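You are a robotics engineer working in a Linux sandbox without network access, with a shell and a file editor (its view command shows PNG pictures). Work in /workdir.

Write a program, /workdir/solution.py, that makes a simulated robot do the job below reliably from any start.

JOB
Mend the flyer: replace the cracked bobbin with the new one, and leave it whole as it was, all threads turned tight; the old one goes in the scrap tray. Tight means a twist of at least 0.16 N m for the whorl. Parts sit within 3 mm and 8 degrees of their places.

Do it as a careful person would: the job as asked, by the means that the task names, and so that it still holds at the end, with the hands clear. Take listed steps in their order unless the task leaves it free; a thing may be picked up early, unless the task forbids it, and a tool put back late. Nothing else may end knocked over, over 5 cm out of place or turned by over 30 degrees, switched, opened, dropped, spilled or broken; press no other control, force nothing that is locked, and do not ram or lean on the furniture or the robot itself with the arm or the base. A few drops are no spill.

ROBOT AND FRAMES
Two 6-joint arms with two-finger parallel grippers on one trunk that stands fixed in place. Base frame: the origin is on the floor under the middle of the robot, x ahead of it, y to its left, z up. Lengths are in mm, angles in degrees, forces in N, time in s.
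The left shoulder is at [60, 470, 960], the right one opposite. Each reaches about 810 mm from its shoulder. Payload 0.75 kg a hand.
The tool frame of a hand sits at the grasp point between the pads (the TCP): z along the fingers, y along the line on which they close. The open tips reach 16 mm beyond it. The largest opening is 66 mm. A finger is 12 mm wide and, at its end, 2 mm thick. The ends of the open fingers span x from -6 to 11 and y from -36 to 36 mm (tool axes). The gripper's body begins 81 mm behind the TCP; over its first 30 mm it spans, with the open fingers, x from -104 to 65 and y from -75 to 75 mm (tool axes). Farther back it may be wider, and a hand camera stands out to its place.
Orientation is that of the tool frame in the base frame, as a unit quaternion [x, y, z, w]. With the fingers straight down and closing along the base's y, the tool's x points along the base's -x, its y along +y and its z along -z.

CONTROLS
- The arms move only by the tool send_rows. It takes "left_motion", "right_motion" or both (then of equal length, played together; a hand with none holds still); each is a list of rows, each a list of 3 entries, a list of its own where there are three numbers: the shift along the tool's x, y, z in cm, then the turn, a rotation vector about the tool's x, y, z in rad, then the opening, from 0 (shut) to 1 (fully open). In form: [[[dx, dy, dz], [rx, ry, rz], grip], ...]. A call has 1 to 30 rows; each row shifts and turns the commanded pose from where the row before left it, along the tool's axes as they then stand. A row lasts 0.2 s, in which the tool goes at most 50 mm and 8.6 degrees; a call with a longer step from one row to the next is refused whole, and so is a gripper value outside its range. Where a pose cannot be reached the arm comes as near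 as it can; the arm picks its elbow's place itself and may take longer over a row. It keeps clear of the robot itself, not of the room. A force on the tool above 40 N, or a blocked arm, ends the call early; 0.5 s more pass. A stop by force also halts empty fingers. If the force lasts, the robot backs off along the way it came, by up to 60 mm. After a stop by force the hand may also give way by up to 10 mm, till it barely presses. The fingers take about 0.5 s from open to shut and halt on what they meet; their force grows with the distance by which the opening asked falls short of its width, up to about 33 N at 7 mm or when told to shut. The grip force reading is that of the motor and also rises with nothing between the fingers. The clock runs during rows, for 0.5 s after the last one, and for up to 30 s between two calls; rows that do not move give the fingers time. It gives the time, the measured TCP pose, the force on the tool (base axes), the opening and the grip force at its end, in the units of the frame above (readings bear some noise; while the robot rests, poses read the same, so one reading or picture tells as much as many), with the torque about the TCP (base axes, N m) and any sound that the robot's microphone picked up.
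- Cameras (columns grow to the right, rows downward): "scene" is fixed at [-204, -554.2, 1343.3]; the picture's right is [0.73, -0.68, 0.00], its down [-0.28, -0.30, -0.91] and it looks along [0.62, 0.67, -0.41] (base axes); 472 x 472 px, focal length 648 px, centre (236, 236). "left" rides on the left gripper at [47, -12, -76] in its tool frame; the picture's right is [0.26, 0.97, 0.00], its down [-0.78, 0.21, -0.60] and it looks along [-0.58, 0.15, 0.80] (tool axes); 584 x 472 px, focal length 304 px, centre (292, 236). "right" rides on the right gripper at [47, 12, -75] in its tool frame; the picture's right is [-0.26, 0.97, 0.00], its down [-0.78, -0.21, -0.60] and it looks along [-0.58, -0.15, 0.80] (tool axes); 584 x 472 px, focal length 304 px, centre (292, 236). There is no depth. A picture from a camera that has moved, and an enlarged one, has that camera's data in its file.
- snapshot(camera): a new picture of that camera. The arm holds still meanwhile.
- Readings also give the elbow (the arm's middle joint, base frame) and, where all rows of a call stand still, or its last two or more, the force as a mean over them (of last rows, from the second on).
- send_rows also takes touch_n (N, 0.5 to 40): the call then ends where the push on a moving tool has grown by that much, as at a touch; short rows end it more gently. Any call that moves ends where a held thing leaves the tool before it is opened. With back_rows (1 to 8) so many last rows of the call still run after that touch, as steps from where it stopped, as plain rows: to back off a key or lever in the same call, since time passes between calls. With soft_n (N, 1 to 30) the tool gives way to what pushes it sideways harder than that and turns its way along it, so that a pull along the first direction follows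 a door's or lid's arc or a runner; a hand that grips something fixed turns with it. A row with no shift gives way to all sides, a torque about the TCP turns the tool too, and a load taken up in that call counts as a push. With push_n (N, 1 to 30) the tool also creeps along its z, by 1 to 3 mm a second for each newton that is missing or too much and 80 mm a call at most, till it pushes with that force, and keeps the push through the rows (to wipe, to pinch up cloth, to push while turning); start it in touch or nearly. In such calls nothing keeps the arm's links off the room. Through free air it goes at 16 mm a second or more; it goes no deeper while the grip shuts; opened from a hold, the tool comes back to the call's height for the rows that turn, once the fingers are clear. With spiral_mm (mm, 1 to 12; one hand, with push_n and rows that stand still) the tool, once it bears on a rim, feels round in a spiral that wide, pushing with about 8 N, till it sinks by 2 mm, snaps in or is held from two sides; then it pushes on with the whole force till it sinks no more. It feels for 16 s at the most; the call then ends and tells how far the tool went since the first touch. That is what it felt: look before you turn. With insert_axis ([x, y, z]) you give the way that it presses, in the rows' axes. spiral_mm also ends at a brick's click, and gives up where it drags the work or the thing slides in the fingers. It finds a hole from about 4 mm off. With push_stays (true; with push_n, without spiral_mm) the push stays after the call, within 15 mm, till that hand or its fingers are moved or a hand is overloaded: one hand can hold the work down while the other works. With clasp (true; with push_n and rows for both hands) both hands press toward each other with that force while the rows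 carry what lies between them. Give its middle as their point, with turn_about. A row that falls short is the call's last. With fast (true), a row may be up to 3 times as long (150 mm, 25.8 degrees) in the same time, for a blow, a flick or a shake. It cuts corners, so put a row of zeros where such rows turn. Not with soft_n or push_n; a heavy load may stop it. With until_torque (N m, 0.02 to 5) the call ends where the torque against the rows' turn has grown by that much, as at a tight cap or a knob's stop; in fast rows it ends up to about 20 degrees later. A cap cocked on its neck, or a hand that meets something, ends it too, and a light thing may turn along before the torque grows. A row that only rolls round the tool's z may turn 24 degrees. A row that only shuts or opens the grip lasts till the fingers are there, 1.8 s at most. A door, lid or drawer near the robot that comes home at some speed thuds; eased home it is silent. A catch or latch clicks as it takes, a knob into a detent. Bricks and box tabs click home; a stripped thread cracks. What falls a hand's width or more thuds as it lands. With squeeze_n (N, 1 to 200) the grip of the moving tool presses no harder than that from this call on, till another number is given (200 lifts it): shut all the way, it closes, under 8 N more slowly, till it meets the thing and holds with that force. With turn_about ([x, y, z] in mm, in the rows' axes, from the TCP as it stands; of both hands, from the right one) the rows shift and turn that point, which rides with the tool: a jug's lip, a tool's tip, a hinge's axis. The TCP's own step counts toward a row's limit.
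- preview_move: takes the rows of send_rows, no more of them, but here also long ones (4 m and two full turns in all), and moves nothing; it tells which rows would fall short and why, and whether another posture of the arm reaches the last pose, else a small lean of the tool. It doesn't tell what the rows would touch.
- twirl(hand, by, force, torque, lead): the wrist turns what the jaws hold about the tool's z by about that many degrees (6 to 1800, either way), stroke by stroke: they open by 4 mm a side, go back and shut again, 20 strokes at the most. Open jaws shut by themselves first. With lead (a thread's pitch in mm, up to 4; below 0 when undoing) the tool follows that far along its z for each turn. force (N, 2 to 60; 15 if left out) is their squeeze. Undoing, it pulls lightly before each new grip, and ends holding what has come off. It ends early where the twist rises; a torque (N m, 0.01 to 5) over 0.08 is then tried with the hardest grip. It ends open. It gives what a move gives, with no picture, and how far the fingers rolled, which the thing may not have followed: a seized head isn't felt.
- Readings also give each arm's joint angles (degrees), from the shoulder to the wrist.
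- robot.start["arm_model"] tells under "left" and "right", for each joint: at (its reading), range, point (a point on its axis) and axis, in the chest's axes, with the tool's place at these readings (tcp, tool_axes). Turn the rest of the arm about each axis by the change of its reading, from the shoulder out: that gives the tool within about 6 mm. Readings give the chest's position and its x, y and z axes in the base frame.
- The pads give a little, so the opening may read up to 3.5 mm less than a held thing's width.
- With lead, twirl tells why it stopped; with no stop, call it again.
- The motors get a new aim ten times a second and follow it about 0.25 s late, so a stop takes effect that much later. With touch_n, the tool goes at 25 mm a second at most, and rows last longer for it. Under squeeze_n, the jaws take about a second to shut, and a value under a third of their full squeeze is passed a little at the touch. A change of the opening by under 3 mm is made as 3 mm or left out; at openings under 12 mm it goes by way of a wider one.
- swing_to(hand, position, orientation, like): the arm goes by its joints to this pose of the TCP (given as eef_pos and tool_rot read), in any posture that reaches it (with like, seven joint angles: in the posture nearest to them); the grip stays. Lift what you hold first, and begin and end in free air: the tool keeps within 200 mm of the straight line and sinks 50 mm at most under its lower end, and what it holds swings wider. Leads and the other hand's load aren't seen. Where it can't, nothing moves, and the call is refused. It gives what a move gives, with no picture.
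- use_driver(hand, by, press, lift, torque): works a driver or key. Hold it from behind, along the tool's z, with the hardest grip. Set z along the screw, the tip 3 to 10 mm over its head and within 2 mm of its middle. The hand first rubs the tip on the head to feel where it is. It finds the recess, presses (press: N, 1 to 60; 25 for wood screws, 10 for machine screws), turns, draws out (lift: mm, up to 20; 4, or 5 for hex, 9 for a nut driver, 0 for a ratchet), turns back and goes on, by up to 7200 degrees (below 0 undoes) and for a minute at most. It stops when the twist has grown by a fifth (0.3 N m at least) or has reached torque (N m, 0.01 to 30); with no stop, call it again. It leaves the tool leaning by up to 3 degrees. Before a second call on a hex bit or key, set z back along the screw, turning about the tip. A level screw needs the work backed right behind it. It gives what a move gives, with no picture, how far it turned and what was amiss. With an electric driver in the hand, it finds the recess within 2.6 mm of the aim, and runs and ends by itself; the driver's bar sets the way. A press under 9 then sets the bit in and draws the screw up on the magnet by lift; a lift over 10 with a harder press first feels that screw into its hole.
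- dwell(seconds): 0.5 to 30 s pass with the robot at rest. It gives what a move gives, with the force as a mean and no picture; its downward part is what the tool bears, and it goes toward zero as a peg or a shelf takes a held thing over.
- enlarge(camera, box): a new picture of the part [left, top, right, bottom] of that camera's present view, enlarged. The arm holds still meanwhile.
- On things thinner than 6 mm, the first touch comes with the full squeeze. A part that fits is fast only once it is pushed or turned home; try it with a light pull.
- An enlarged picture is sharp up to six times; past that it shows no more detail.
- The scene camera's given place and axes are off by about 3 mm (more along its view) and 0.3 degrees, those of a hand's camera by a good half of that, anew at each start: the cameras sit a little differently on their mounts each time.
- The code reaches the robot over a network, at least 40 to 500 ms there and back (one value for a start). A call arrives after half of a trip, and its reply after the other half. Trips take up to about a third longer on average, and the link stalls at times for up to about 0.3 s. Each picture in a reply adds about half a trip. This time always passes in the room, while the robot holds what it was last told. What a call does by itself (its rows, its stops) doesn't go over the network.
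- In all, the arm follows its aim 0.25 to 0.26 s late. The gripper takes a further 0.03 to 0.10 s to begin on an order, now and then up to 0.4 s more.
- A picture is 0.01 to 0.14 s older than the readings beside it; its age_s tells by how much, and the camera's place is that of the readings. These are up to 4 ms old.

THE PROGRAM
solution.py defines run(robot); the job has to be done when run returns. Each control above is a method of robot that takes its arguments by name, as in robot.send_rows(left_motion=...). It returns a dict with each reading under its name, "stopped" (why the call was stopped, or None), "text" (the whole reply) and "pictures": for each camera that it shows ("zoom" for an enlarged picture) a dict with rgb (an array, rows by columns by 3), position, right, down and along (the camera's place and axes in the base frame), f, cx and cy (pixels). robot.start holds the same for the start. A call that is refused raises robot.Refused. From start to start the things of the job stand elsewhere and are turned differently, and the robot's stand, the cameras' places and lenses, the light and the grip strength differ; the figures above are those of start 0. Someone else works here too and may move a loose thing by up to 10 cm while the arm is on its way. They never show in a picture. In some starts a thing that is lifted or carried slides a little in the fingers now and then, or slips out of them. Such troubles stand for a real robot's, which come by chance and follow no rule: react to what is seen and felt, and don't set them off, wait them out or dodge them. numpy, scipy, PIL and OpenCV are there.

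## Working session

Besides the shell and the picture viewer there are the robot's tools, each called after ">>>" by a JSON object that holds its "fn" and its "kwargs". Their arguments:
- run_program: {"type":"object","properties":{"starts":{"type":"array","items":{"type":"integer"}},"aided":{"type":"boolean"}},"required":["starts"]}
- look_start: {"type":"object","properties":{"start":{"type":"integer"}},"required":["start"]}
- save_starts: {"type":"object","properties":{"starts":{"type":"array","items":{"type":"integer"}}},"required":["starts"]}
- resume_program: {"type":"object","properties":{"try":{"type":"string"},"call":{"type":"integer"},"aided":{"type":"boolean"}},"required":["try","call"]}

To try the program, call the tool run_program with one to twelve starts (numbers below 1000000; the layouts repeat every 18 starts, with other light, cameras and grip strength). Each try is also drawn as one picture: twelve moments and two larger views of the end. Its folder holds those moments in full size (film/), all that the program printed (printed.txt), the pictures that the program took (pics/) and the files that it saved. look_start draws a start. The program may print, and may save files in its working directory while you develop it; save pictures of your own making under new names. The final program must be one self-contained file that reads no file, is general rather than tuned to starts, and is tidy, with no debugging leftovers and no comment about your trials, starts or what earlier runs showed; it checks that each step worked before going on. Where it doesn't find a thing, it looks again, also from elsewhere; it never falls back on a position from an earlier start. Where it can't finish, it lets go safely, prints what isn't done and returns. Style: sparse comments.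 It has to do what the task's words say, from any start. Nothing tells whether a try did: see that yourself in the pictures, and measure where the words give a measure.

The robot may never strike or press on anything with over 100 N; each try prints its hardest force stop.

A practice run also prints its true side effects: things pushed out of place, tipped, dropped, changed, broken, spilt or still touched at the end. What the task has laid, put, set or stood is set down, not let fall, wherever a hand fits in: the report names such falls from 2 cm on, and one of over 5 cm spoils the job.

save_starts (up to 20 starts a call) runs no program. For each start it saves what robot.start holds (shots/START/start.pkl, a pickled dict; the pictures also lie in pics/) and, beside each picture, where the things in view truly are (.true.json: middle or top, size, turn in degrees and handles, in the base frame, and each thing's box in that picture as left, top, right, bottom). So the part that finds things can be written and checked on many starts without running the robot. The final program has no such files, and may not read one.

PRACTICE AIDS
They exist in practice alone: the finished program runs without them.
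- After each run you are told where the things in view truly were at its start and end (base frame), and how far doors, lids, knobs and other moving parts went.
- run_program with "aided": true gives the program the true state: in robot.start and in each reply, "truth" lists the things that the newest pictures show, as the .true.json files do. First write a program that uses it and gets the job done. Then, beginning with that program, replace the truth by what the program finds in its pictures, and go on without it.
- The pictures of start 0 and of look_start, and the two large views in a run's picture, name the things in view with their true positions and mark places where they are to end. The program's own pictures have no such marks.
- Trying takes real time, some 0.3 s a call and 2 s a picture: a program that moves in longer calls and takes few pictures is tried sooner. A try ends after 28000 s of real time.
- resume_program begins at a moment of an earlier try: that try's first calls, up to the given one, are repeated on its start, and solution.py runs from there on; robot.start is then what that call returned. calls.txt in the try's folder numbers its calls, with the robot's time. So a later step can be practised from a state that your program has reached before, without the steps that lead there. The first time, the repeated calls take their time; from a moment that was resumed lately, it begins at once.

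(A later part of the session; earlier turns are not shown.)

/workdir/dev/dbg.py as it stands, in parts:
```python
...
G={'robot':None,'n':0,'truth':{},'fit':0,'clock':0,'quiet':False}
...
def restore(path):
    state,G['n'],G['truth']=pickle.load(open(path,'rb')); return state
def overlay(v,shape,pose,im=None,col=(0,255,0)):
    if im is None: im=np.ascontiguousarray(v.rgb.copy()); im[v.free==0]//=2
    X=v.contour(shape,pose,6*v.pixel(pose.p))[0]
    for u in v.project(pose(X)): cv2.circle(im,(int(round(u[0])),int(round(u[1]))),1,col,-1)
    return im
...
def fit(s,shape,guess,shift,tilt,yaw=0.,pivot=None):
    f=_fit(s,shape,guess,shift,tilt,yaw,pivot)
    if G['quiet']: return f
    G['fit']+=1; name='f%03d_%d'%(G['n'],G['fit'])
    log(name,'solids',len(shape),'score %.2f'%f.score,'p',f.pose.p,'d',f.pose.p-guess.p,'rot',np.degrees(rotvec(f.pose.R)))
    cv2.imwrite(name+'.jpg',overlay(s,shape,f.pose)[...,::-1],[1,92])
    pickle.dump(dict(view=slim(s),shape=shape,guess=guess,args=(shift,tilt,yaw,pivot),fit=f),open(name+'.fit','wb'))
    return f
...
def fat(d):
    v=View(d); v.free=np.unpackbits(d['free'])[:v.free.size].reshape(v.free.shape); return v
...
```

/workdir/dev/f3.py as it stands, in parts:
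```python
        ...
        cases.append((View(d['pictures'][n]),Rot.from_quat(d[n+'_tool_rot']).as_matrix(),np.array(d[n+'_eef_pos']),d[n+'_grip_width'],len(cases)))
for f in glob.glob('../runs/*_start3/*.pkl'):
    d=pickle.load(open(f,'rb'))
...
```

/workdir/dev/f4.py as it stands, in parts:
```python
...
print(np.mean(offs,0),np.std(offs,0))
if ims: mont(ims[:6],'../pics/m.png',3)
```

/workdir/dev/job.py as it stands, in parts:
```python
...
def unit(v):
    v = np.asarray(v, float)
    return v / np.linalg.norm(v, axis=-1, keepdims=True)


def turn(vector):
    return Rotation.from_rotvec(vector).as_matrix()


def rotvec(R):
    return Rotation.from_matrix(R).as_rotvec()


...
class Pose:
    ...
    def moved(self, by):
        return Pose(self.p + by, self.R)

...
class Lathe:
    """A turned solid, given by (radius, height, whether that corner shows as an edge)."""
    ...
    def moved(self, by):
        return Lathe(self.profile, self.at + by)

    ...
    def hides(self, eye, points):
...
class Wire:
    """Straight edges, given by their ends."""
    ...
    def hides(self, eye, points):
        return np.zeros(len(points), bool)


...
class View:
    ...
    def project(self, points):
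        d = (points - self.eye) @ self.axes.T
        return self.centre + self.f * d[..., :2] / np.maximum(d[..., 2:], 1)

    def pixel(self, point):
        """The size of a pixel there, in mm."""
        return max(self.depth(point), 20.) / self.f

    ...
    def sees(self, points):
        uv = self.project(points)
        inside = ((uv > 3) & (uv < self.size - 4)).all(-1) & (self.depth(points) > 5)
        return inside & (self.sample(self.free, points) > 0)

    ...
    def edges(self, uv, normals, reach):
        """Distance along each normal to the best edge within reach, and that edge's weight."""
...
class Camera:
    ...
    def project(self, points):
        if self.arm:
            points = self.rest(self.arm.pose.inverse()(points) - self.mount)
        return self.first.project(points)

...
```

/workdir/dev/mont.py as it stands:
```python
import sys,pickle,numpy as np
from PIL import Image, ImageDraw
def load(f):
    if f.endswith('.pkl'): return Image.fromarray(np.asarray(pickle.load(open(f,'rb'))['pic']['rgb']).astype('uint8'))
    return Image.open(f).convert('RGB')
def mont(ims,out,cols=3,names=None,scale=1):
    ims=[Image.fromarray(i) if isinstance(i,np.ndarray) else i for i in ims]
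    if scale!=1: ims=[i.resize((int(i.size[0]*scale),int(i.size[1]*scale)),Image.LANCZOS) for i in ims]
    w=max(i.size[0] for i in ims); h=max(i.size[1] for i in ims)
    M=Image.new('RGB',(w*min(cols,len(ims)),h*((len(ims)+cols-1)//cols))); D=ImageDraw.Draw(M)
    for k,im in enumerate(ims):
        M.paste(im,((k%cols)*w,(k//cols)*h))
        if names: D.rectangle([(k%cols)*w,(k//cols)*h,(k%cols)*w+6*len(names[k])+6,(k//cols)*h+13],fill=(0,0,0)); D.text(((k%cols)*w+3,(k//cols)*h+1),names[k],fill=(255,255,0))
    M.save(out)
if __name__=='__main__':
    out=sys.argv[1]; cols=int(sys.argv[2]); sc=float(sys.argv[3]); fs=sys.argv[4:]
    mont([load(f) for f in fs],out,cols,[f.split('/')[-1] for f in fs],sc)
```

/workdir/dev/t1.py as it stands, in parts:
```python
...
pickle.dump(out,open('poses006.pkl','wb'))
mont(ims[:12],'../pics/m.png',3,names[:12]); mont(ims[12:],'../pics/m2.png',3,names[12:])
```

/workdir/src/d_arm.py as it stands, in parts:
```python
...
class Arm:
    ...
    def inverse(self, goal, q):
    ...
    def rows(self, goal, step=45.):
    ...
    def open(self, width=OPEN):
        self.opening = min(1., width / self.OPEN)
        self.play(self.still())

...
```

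View /workdir/pics/m.png

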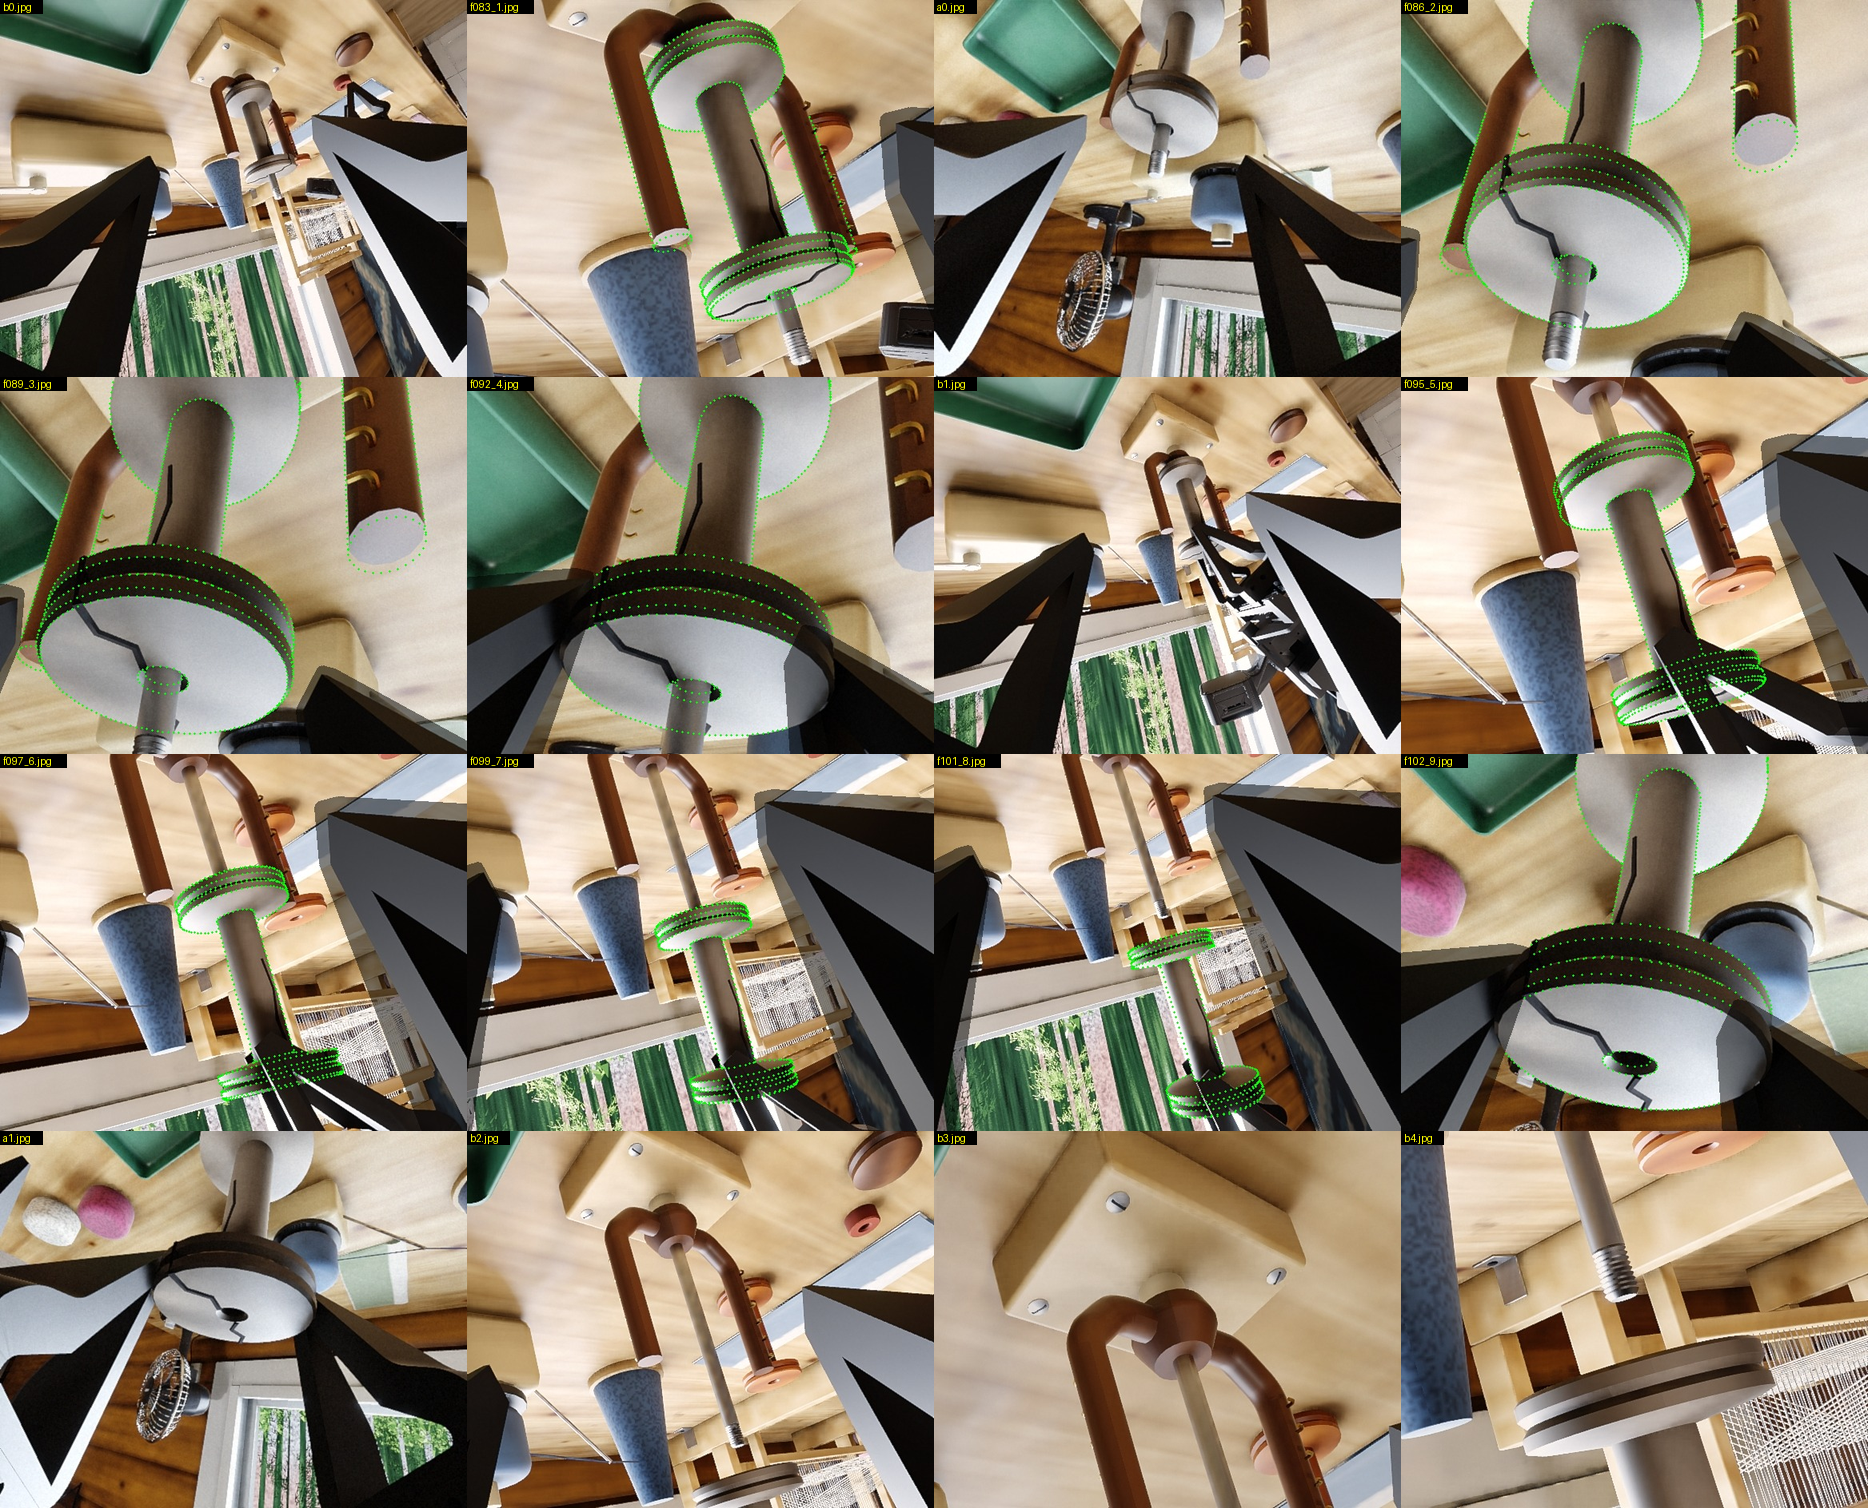

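View /workdir/pics/m2.png

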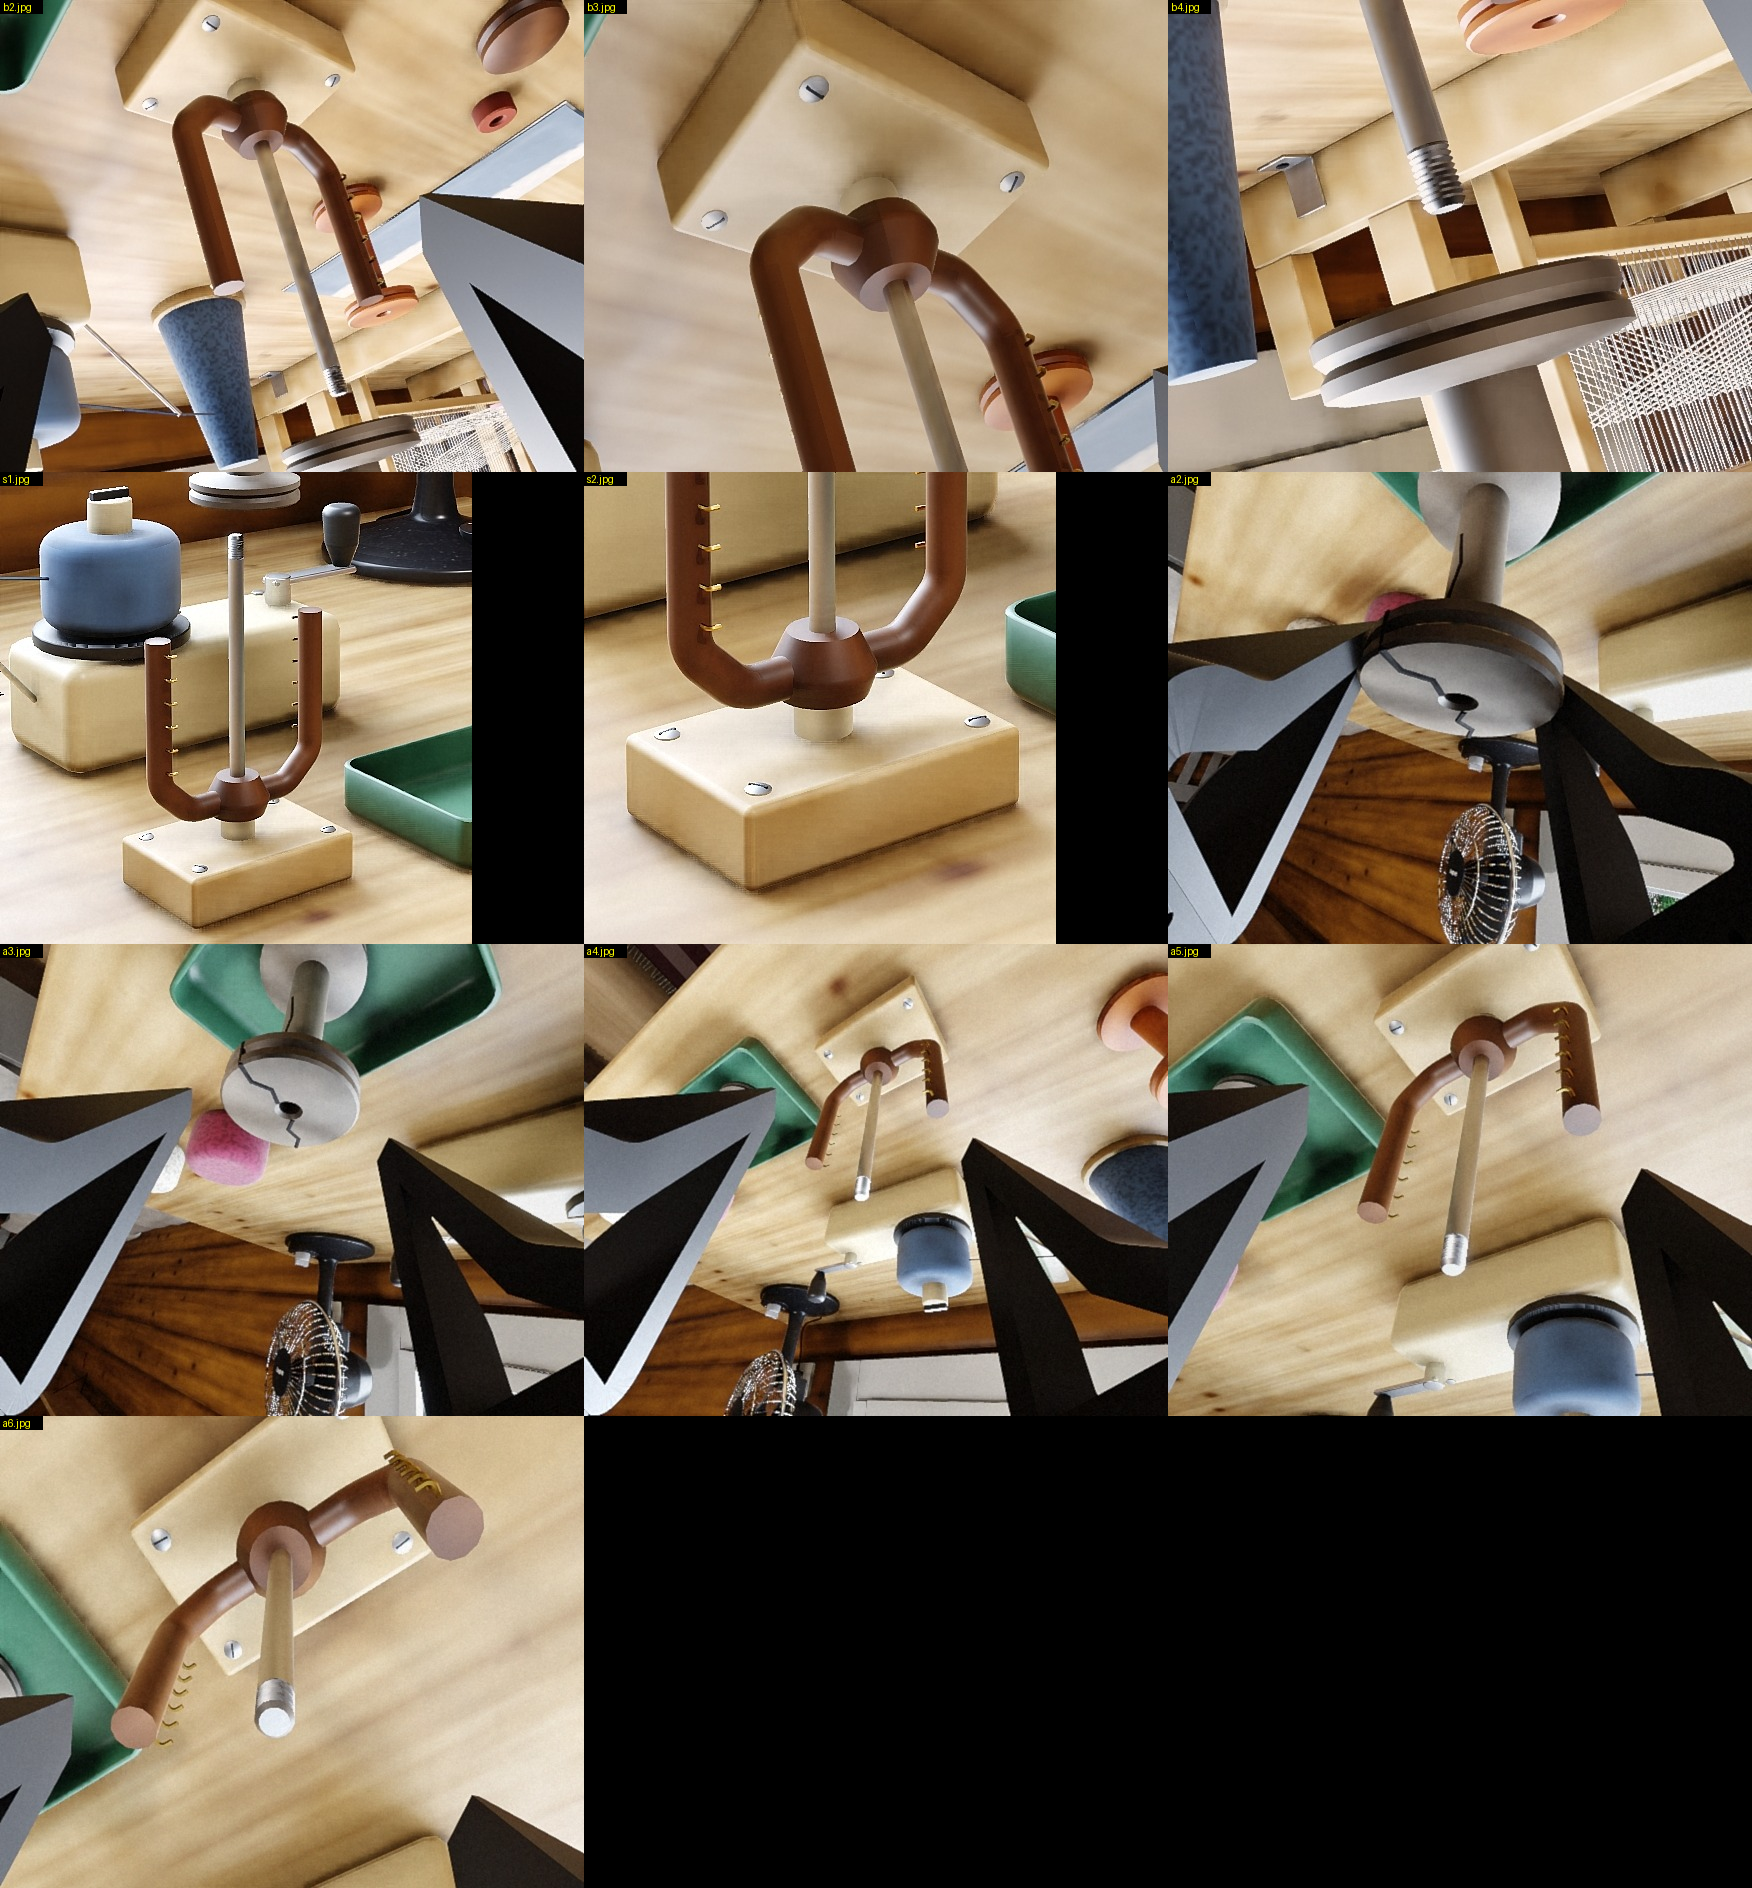

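```bash
cd /workdir; cat > dev/ba2.py <<'E'
from dbg import *
from mont import mont
import glob
G['quiet']=True
def L(f): d=pickle.load(open(glob.glob('../runs/'+f+'*.fit')[0],'rb')); return fat(d['view']),d
P=dict(ry=47,rr=6.4,rt=80.5,sr=3.9,st=126,sc=1.1,sz=1.1,h0=10.5,h1=14.,hz=-11,h2=11,hz2=-22,bx=27.5,by=43,bz=-35,qx=18,qy=33,qr=3.8,
       cr=13,cc=1,cb=4.3,cb2=5.8,ch=14,cz=1.5, fr=28,f1=1,f2=4,f3=26,f4=8,f5=11,f6=9.5,f7=14,fb=4.2,fb2=5.7,fc=1)
def shapes(P):
    g=type('g',(),P)
    rods=[Lathe([(0,0,0),(g.rr,0,0),(g.rr,g.rt-14,1),(0,g.rt-14,0)],(0,s*g.ry,14)) for s in(-1,1)]
    spindle=Lathe([(g.sr,0,1),(g.sr,g.st-g.sz,0),(g.sr-g.sc,g.st,1),(0,g.st,0)])
    hub=Lathe([(0,g.hz2,0),(g.h2,g.hz2,0),(g.h1,g.hz,1),(g.h0,0,1),(0,0,0)])
    c=[(x*g.bx,y*g.by,g.bz) for x,y in((1,1),(1,-1),(-1,-1),(-1,1))]
    block=Wire(list(zip(c,c[1:]+c[:1])))
    screws=[Lathe([(g.qr,0,1),(0,.5,0)],(x*g.qx,y*g.qy,g.bz)) for x in(-1,1) for y in(-1,1)]
    half=[(g.fb,1.5,1),(g.fb2,0,1),(g.fr-g.fc,0,1),(g.fr,g.f1,1),(g.fr,g.f2,1),(g.f3,(g.f2+g.f4)/2,1),(g.fr,g.f4,1),(g.fr,g.f5,1),(g.f6,g.f7,1)]
    bob=Lathe(half+[(r,100-z,e) for r,z,e in half[::-1]]+[(g.fb,1.5,0)])
    half=[(g.cb,g.cz,1),(g.cb2,0,1),(g.cr-g.cc,0,1),(g.cr,g.cc,1)]
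    col=Lathe(half+[(r,g.ch-z,e) for r,z,e in half[::-1]]+[(g.cb,g.cz,0)])
    F=rods+[spindle,hub,block]+screws
    return dict(bare=F,bob=F+[bob],col=F+[bob,col.moved([0,0,100])],B=[bob],C=[col])
A,B,scene,F,F2,FB,PW,PC,H=restore('../runs/014_start3/ck_bare.pkl')
T=Pose([430,60,838])
groups=[(FB,'bare',['014*/b2','014*/b3','014*/b4']),(T,'bare',['014*/s1','014*/s2']),(F,'bare',['014*/a5']),(F,'bare',['014*/a6']),
  (FB,'bob',['014*/f083']),(F2,'bob',['014*/f086']),(F2,'bob',['014*/f089']),(F,'col',['013*/f062','013*/oc.']),(F,'col',['013*/f065']),(T,'col',['013*/zc.']),(PC,'C',['013*/f079','013*/oc2'])]
for t in('f097','f099','f101','f102'): groups.append((L('014*/'+t)[1]['fit'].pose,'B',['014*/'+t]))
def LL(f): return fat(pickle.load(open(glob.glob('../runs/'+f.rstrip('.')+('.fit' if f.endswith('.') else '*.fit'))[0],'rb'))['view'])
S=shapes(P); data=[]
for g,k,fs in groups:
    vs=[LL(f) for f in fs]; f=vs[0].fit(S[k],g,3,1,1); data.append([f.pose,k,vs]); print(fs,f.score)
names=list(P); n=len(names)
def outline(shape,eye,gap): return [np.vstack(c) for c in zip(*(s.outline(eye,gap) for s in shape))]
for reach in(12,10,8,6,5,4,3,3,2,2,2):
    S=shapes(P); rows=[];offs=[];ws=[]
    for i,(pose,k,vs) in enumerate(data):
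        for v in vs:
            eye=pose.inverse()(v.eye); gap=4*v.pixel(pose([0,0,60 if k!='C' else 0])); X,Tn=outline(S[k],eye,gap); ok=v.sees(pose(X))
            for s in S[k]: ok[ok]=~s.hides(eye,X[ok])
            W=pose(X[ok]); uv=v.project(W); nn=unit((v.project(pose(X[ok]+.05*Tn[ok]))-uv)[:,::-1]*[1,-1]+1e-12); off,w=v.edges(uv,nn,reach)
            Gm=np.stack([((v.project(W+.1*a)-uv)*nn).sum(1)/.1 for a in np.eye(3)],1)
            J=np.zeros((len(W),n+6*len(data))); J[:,n+6*i:n+6*i+6]=np.c_[Gm,np.cross(W-pose.p,Gm)]
            for j,nm in enumerate(names):
                for d in(1e-3,-1e-3):
                    X2=outline(shapes({**P,nm:P[nm]+d})[k],eye,gap)[0]
                    if len(X2)==len(X): J[:,j]=(((X2-X)[ok]@pose.R.T)*Gm).sum(1)/d; break
            rows.append(J); offs.append(off); ws.append(w)
    J,off,w=np.vstack(rows),np.concatenate(offs),np.concatenate(ws); x=np.zeros(J.shape[1])
    reg=np.r_[np.ones(n)*3,np.tile([.01,.01,.01,30,30,30],len(data))]
    for it in range(6):
        k=w/(1+((off-J@x)/(.3*reach))**2)**2; Hs=(J.T*k)@J+np.diag(reg); x=np.linalg.solve(Hs,(J.T*k)@off)
    for j,nm in enumerate(names): P[nm]+=x[j]
    for i,d in enumerate(data): y=x[n+6*i:n+6*i+6]; d[0]=Pose(d[0].p+y[:3],turn(y[3:])@d[0].R)
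    print(reach,np.mean(w*np.exp(-.5*((off-J@x)/.7)**2)))
sd=np.sqrt(np.diag(np.linalg.inv(Hs)))
print({k:'%.2f±%.2f'%(v,s) for (k,v),s in zip(P.items(),sd)})
S=shapes(P); ims=[overlay(v,S[k],pose) for pose,k,vs in data for v in vs]
for pose,k,vs in data: print(k,pose.p,np.degrees(rotvec(pose.R)))
mont(ims[:9],'../pics/m.png',3); mont(ims[9:18],'../pics/m2.png',3)
E
cd dev; time python3 ba2.py
```

```text
['014*/b2', '014*/b3', '014*/b4'] 0.5413265970188117
['014*/s1', '014*/s2'] 0.5589381062621467
['014*/a5'] 0.4536391813949902
['014*/a6'] 0.424090483610832
['014*/f083'] 0.7111524212111088
['014*/f086'] 0.6741107800506212
['014*/f089'] 0.6594522762770628
['013*/f062', '013*/oc.'] 0.6022820413365193
['013*/f065'] 0.5839572234552065
['013*/zc.'] 0.7775194361768382
['013*/f079', '013*/oc2'] 0.8163938272852115
['014*/f097'] 0.6578429069161021
['014*/f099'] 0.6468319543043897
['014*/f101'] 0.6309241061773014
['014*/f102'] 0.6837018612990066
12 0.6171106153476987
10 0.6316104589482355
8 0.6424723005269636
6 0.6517227570127994
5 0.6561525997179386
4 0.6602826676721525
3 0.6623472314626985
3 0.6625625597192394
2 0.6627163141157838
2 0.6632398772328651
2 0.6631954479386681
{'ry': '47.04±0.03', 'rr': '6.37±0.01', 'rt': '79.98±0.03', 'sr': '4.00±0.01', 'st': '126.99±0.03', 'sc': '1.00±0.01', 'sz': '0.76±0.58', 'h0': '11.03±0.03', 'h1': '16.47±0.04', 'hz': '-10.98±0.09', 'h2': '13.43±0.19', 'hz2': '-22.70±0.56', 'bx': '26.99±0.06', 'by': '43.29±0.07', 'bz': '-35.11±0.07', 'qx': '17.66±0.08', 'qy': '36.63±0.10', 'qr': '5.16±0.06', 'cr': '12.98±0.01', 'cc': '1.00±0.00', 'cb': '4.33±0.01', 'cb2': '5.75±0.01', 'ch': '13.99±0.02', 'cz': '1.55±0.02', 'fr': '27.96±0.02', 'f1': '0.97±0.02', 'f2': '3.96±0.02', 'f3': '26.22±0.03', 'f4': '7.95±0.02', 'f5': '10.92±0.02', 'f6': '9.39±0.01', 'f7':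 '13.93±0.05', 'fb': '3.99±0.06', 'fb2': '5.63±0.03', 'fc': '1.00±0.01'}
bare [426.16  67.17 829.69] [-3.3  -3.97  5.45]
bare [433.37  60.18 840.48] [ 0.04 -0.29  0.34]
bare [430.94  73.56 831.42] [ 3.04  1.27 -1.74]
bare [431.27  74.39 836.99] [ 2.83  1.   -0.56]
bob [423.81  64.23 832.41] [-3.45 -3.91  4.84]
bob [432.17  72.33 831.22] [ 2.95  0.67 -1.06]
bob [432.45  71.36 831.92] [ 2.99  0.69 -1.1 ]
col [430.96  74.32 836.74] [ 2.81  0.98 -0.6 ]
col [431.55  72.65 837.  ] [ 2.8   0.94 -0.64]
col [433.51  60.09 840.31] [ 0.08 -0.23  0.3 ]
C [389.04 270.99 779.76] [ 2.18  1.71 -2.28]
B [418.31  69.02 906.51] [-1.93 -2.81  4.98]
B [415.83  70.69 942.19] [-1.07 -2.38  5.04]
B [413.81  67.92 976.67] [-2.97 -4.06  5.01]
B [432.51  65.19 977.17] [3.1  0.32 2.7 ]
real	0m24.172s
user	0m26.074s
sys	0m0.792s
```

View /workdir/pics/m.png

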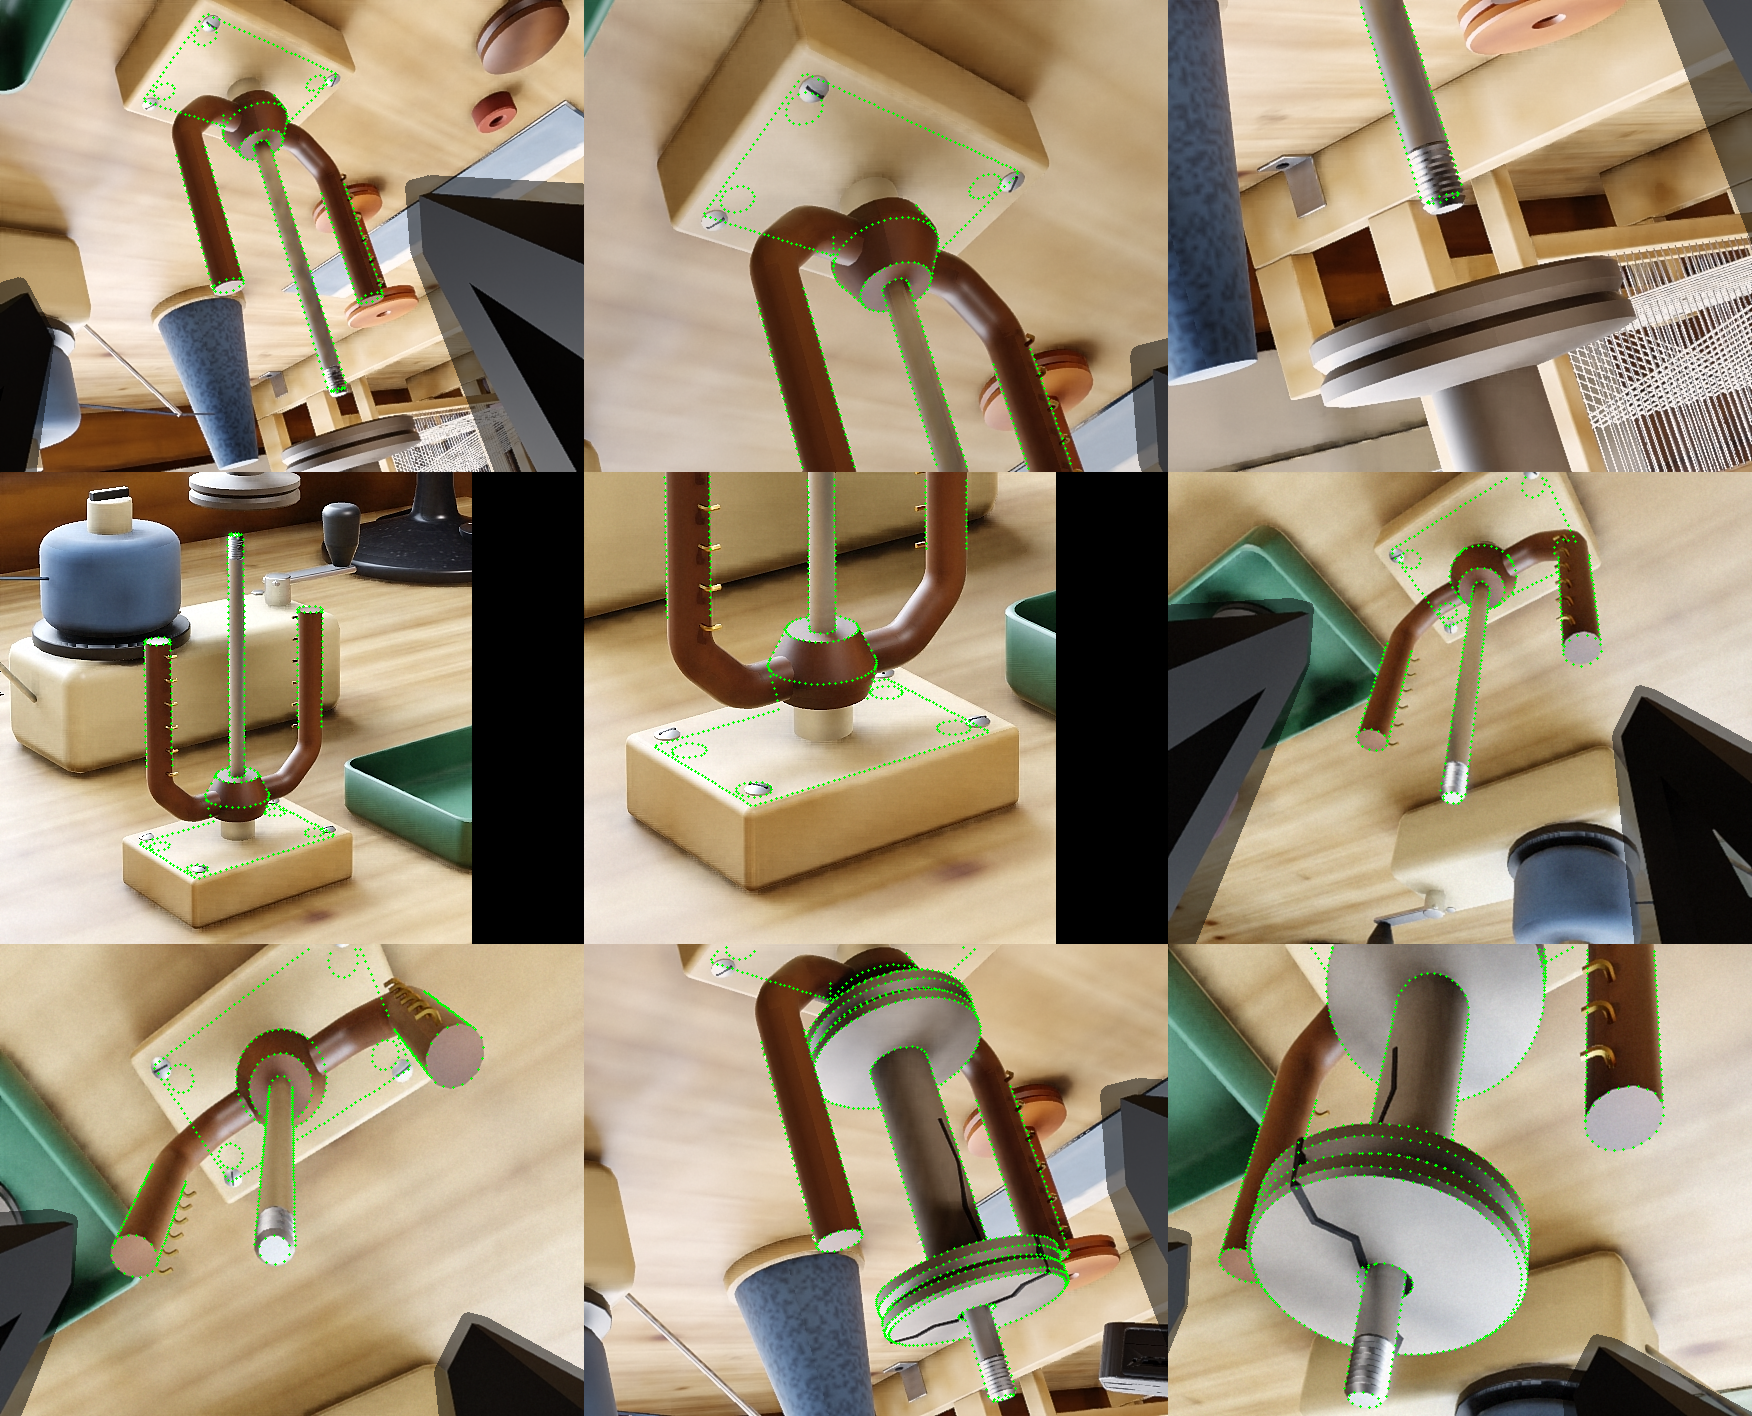

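```bash
cd /workdir/dev; sed -i 's/^P=dict(ry=47.*$/P=dict(ry=47,rr=6.37,rt=80,sr=4,st=127,sc=1,sz=1.,h0=11,h1=16.5,hz=-11,h2=13.4,hz2=-23,bx=32,by=50,bz=-34,qx=23,qy=41,qr=4,/' ba2.py; python3 ba2.py | tail -18
```

```text
2 0.6949016794022159
2 0.6953018169267854
{'ry': '47.00±0.03', 'rr': '6.36±0.01', 'rt': '80.00±0.03', 'sr': '3.99±0.01', 'st': '126.97±0.03', 'sc': '0.99±0.01', 'sz': '0.99±0.58', 'h0': '11.01±0.03', 'h1': '16.45±0.04', 'hz': '-11.05±0.08', 'h2': '13.15±0.20', 'hz2': '-22.94±0.56', 'bx': '33.61±0.03', 'by': '49.41±0.04', 'bz': '-33.05±0.06', 'qx': '23.64±0.07', 'qy': '39.83±0.07', 'qr': '2.68±0.05', 'cr': '12.97±0.01', 'cc': '1.00±0.00', 'cb': '4.32±0.01', 'cb2': '5.75±0.01', 'ch': '13.97±0.02', 'cz': '1.55±0.02', 'fr': '27.94±0.02', 'f1': '0.96±0.02', 'f2': '3.97±0.02', 'f3': '26.20±0.03', 'f4': '7.95±0.02', 'f5': '10.92±0.02', 'f6': '9.39±0.01', 'f7': '13.97±0.05', 'fb': '3.98±0.06', 'fb2': '5.63±0.03', 'fc': '1.00±0.01'}
bare [424.21  64.63 831.92] [-3.64 -3.68  4.97]
bare [442.78  53.77 836.26] [ 0.11 -0.27 -0.19]
bare [430.58  73.95 832.15] [ 2.95  1.05 -0.9 ]
bare [431.2   74.39 837.18] [ 2.82  1.01 -0.54]
bob [423.8   64.2  832.41] [-3.46 -3.91  4.85]
bob [432.11  72.39 831.28] [ 2.97  0.67 -1.06]
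bob [432.39  71.42 831.98] [ 3.    0.69 -1.1 ]
col [430.9   74.33 836.85] [ 2.81  0.99 -0.57]
col [431.37  72.68 837.08] [ 2.8   1.02 -0.72]
col [432.97  60.44 840.48] [ 0.08 -0.23  0.28]
C [389.01 271.   779.85] [ 2.17  1.74 -3.61]
B [418.28  68.99 906.52] [-1.92 -2.81  5.01]
B [415.81  70.64 942.18] [-1.1  -2.36  5.05]
B [413.77  67.87 976.66] [-2.97 -4.05  5.01]
B [432.51  65.2  977.19] [3.1  0.12 9.48]
```

View /workdir/pics/m.png

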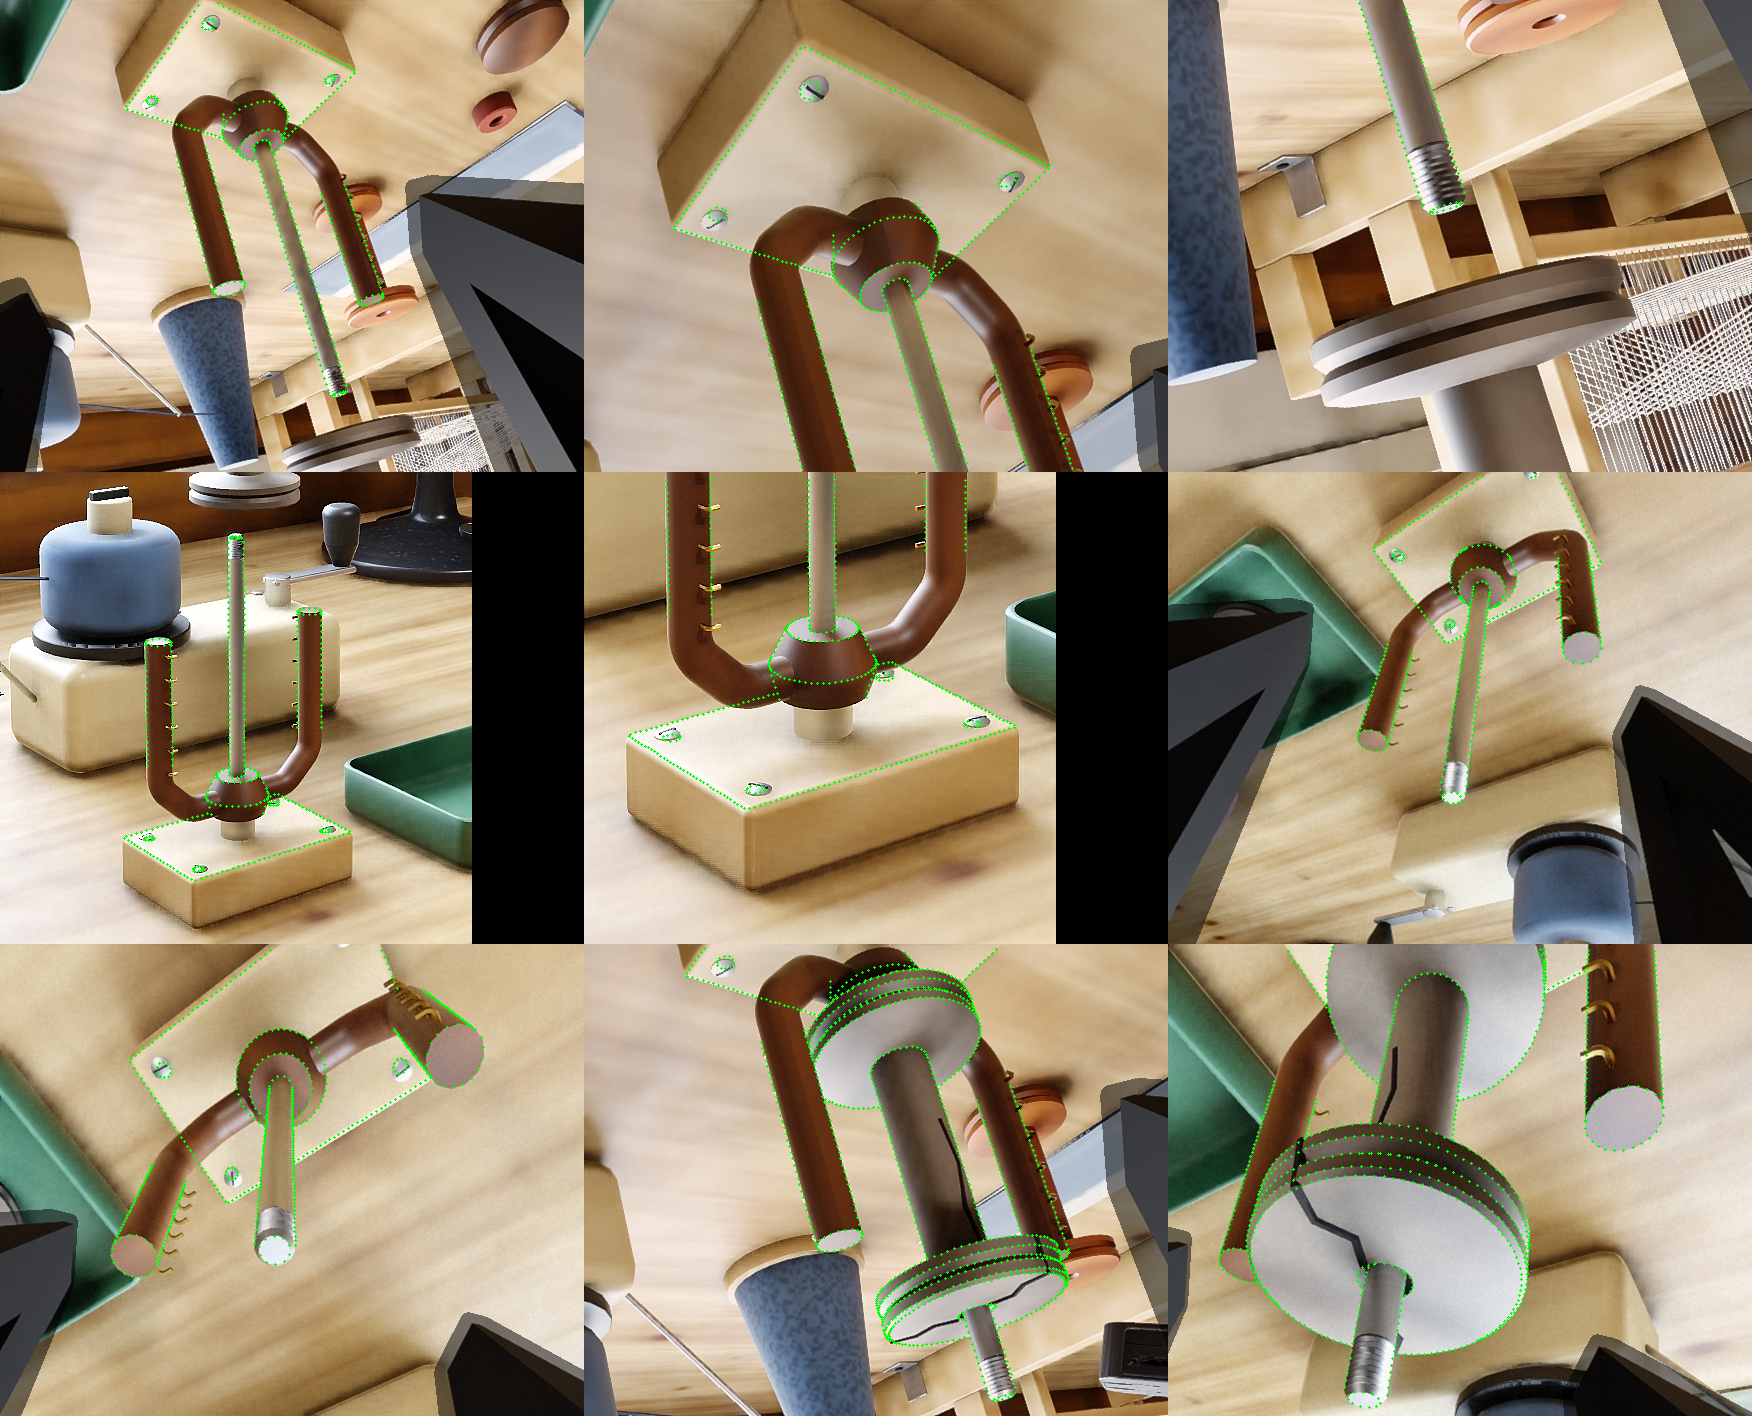

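```bash
cd /workdir/dev; sed -i 's/bz=-34,qx=23,qy=41,qr=4,/bz=-34,qx=24,qy=40,qr=3.9,/; s/F=rods+\[spindle,hub,block\]+screws/F=rods+[spindle,hub]+screws/; s/for reach in(12,10,8,6,5,4,3,3,2,2,2)/for reach in(5,4,4,3,3,2,2,2)/' ba2.py; python3 ba2.py | tail -17; python3 -c "
from PIL import Image
a=Image.open('../pics/m.png'); a.crop((584,0,1168,944)).resize((1168,1888),Image.LANCZOS).save('../pics/m3.png')"
```

```text
2 0.7220940993775317
{'ry': '47.02±0.03', 'rr': '6.37±0.01', 'rt': '79.98±0.03', 'sr': '3.98±0.01', 'st': '127.00±0.03', 'sc': '0.98±0.01', 'sz': '0.97±0.58', 'h0': '10.98±0.03', 'h1': '16.41±0.04', 'hz': '-10.85±0.08', 'h2': '13.27±0.20', 'hz2': '-22.97±0.56', 'bx': '32.00±0.58', 'by': '50.00±0.58', 'bz': '-32.40±0.07', 'qx': '24.46±0.06', 'qy': '39.92±0.06', 'qr': '3.36±0.05', 'cr': '12.98±0.01', 'cc': '1.00±0.00', 'cb': '4.33±0.01', 'cb2': '5.75±0.01', 'ch': '13.99±0.02', 'cz': '1.55±0.02', 'fr': '27.94±0.02', 'f1': '0.96±0.02', 'f2': '3.96±0.02', 'f3': '26.21±0.03', 'f4': '7.95±0.02', 'f5': '10.92±0.02', 'f6': '9.39±0.01', 'f7': '13.94±0.05', 'fb': '4.01±0.06', 'fb2': '5.64±0.03', 'fc': '1.00±0.01'}
bare [424.01  64.32 832.14] [-3.75 -3.63  4.93]
bare [433.41  60.14 840.46] [ 0.04 -0.27  0.29]
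bare [430.72  73.75 831.9 ] [ 2.89  1.05 -1.14]
bare [431.23  74.39 837.06] [ 2.83  1.   -0.56]
bob [423.8   64.23 832.42] [-3.44 -3.91  4.84]
bob [432.15  72.34 831.25] [ 2.95  0.66 -1.06]
bob [432.44  71.38 831.95] [ 2.99  0.68 -1.1 ]
col [430.95  74.33 836.79] [ 2.82  0.97 -0.6 ]
col [431.53  72.66 837.04] [ 2.8   0.94 -0.64]
col [433.35  60.19 840.36] [ 0.08 -0.24  0.29]
C [389.02 270.99 779.81] [2.23 1.63 1.29]
B [418.3   69.02 906.52] [-1.92 -2.81  5.  ]
B [415.83  70.67 942.19] [-1.08 -2.37  5.02]
B [413.79  67.89 976.66] [-2.98 -4.04  5.02]
B [432.5   65.19 977.19] [3.08 0.38 0.16]
```

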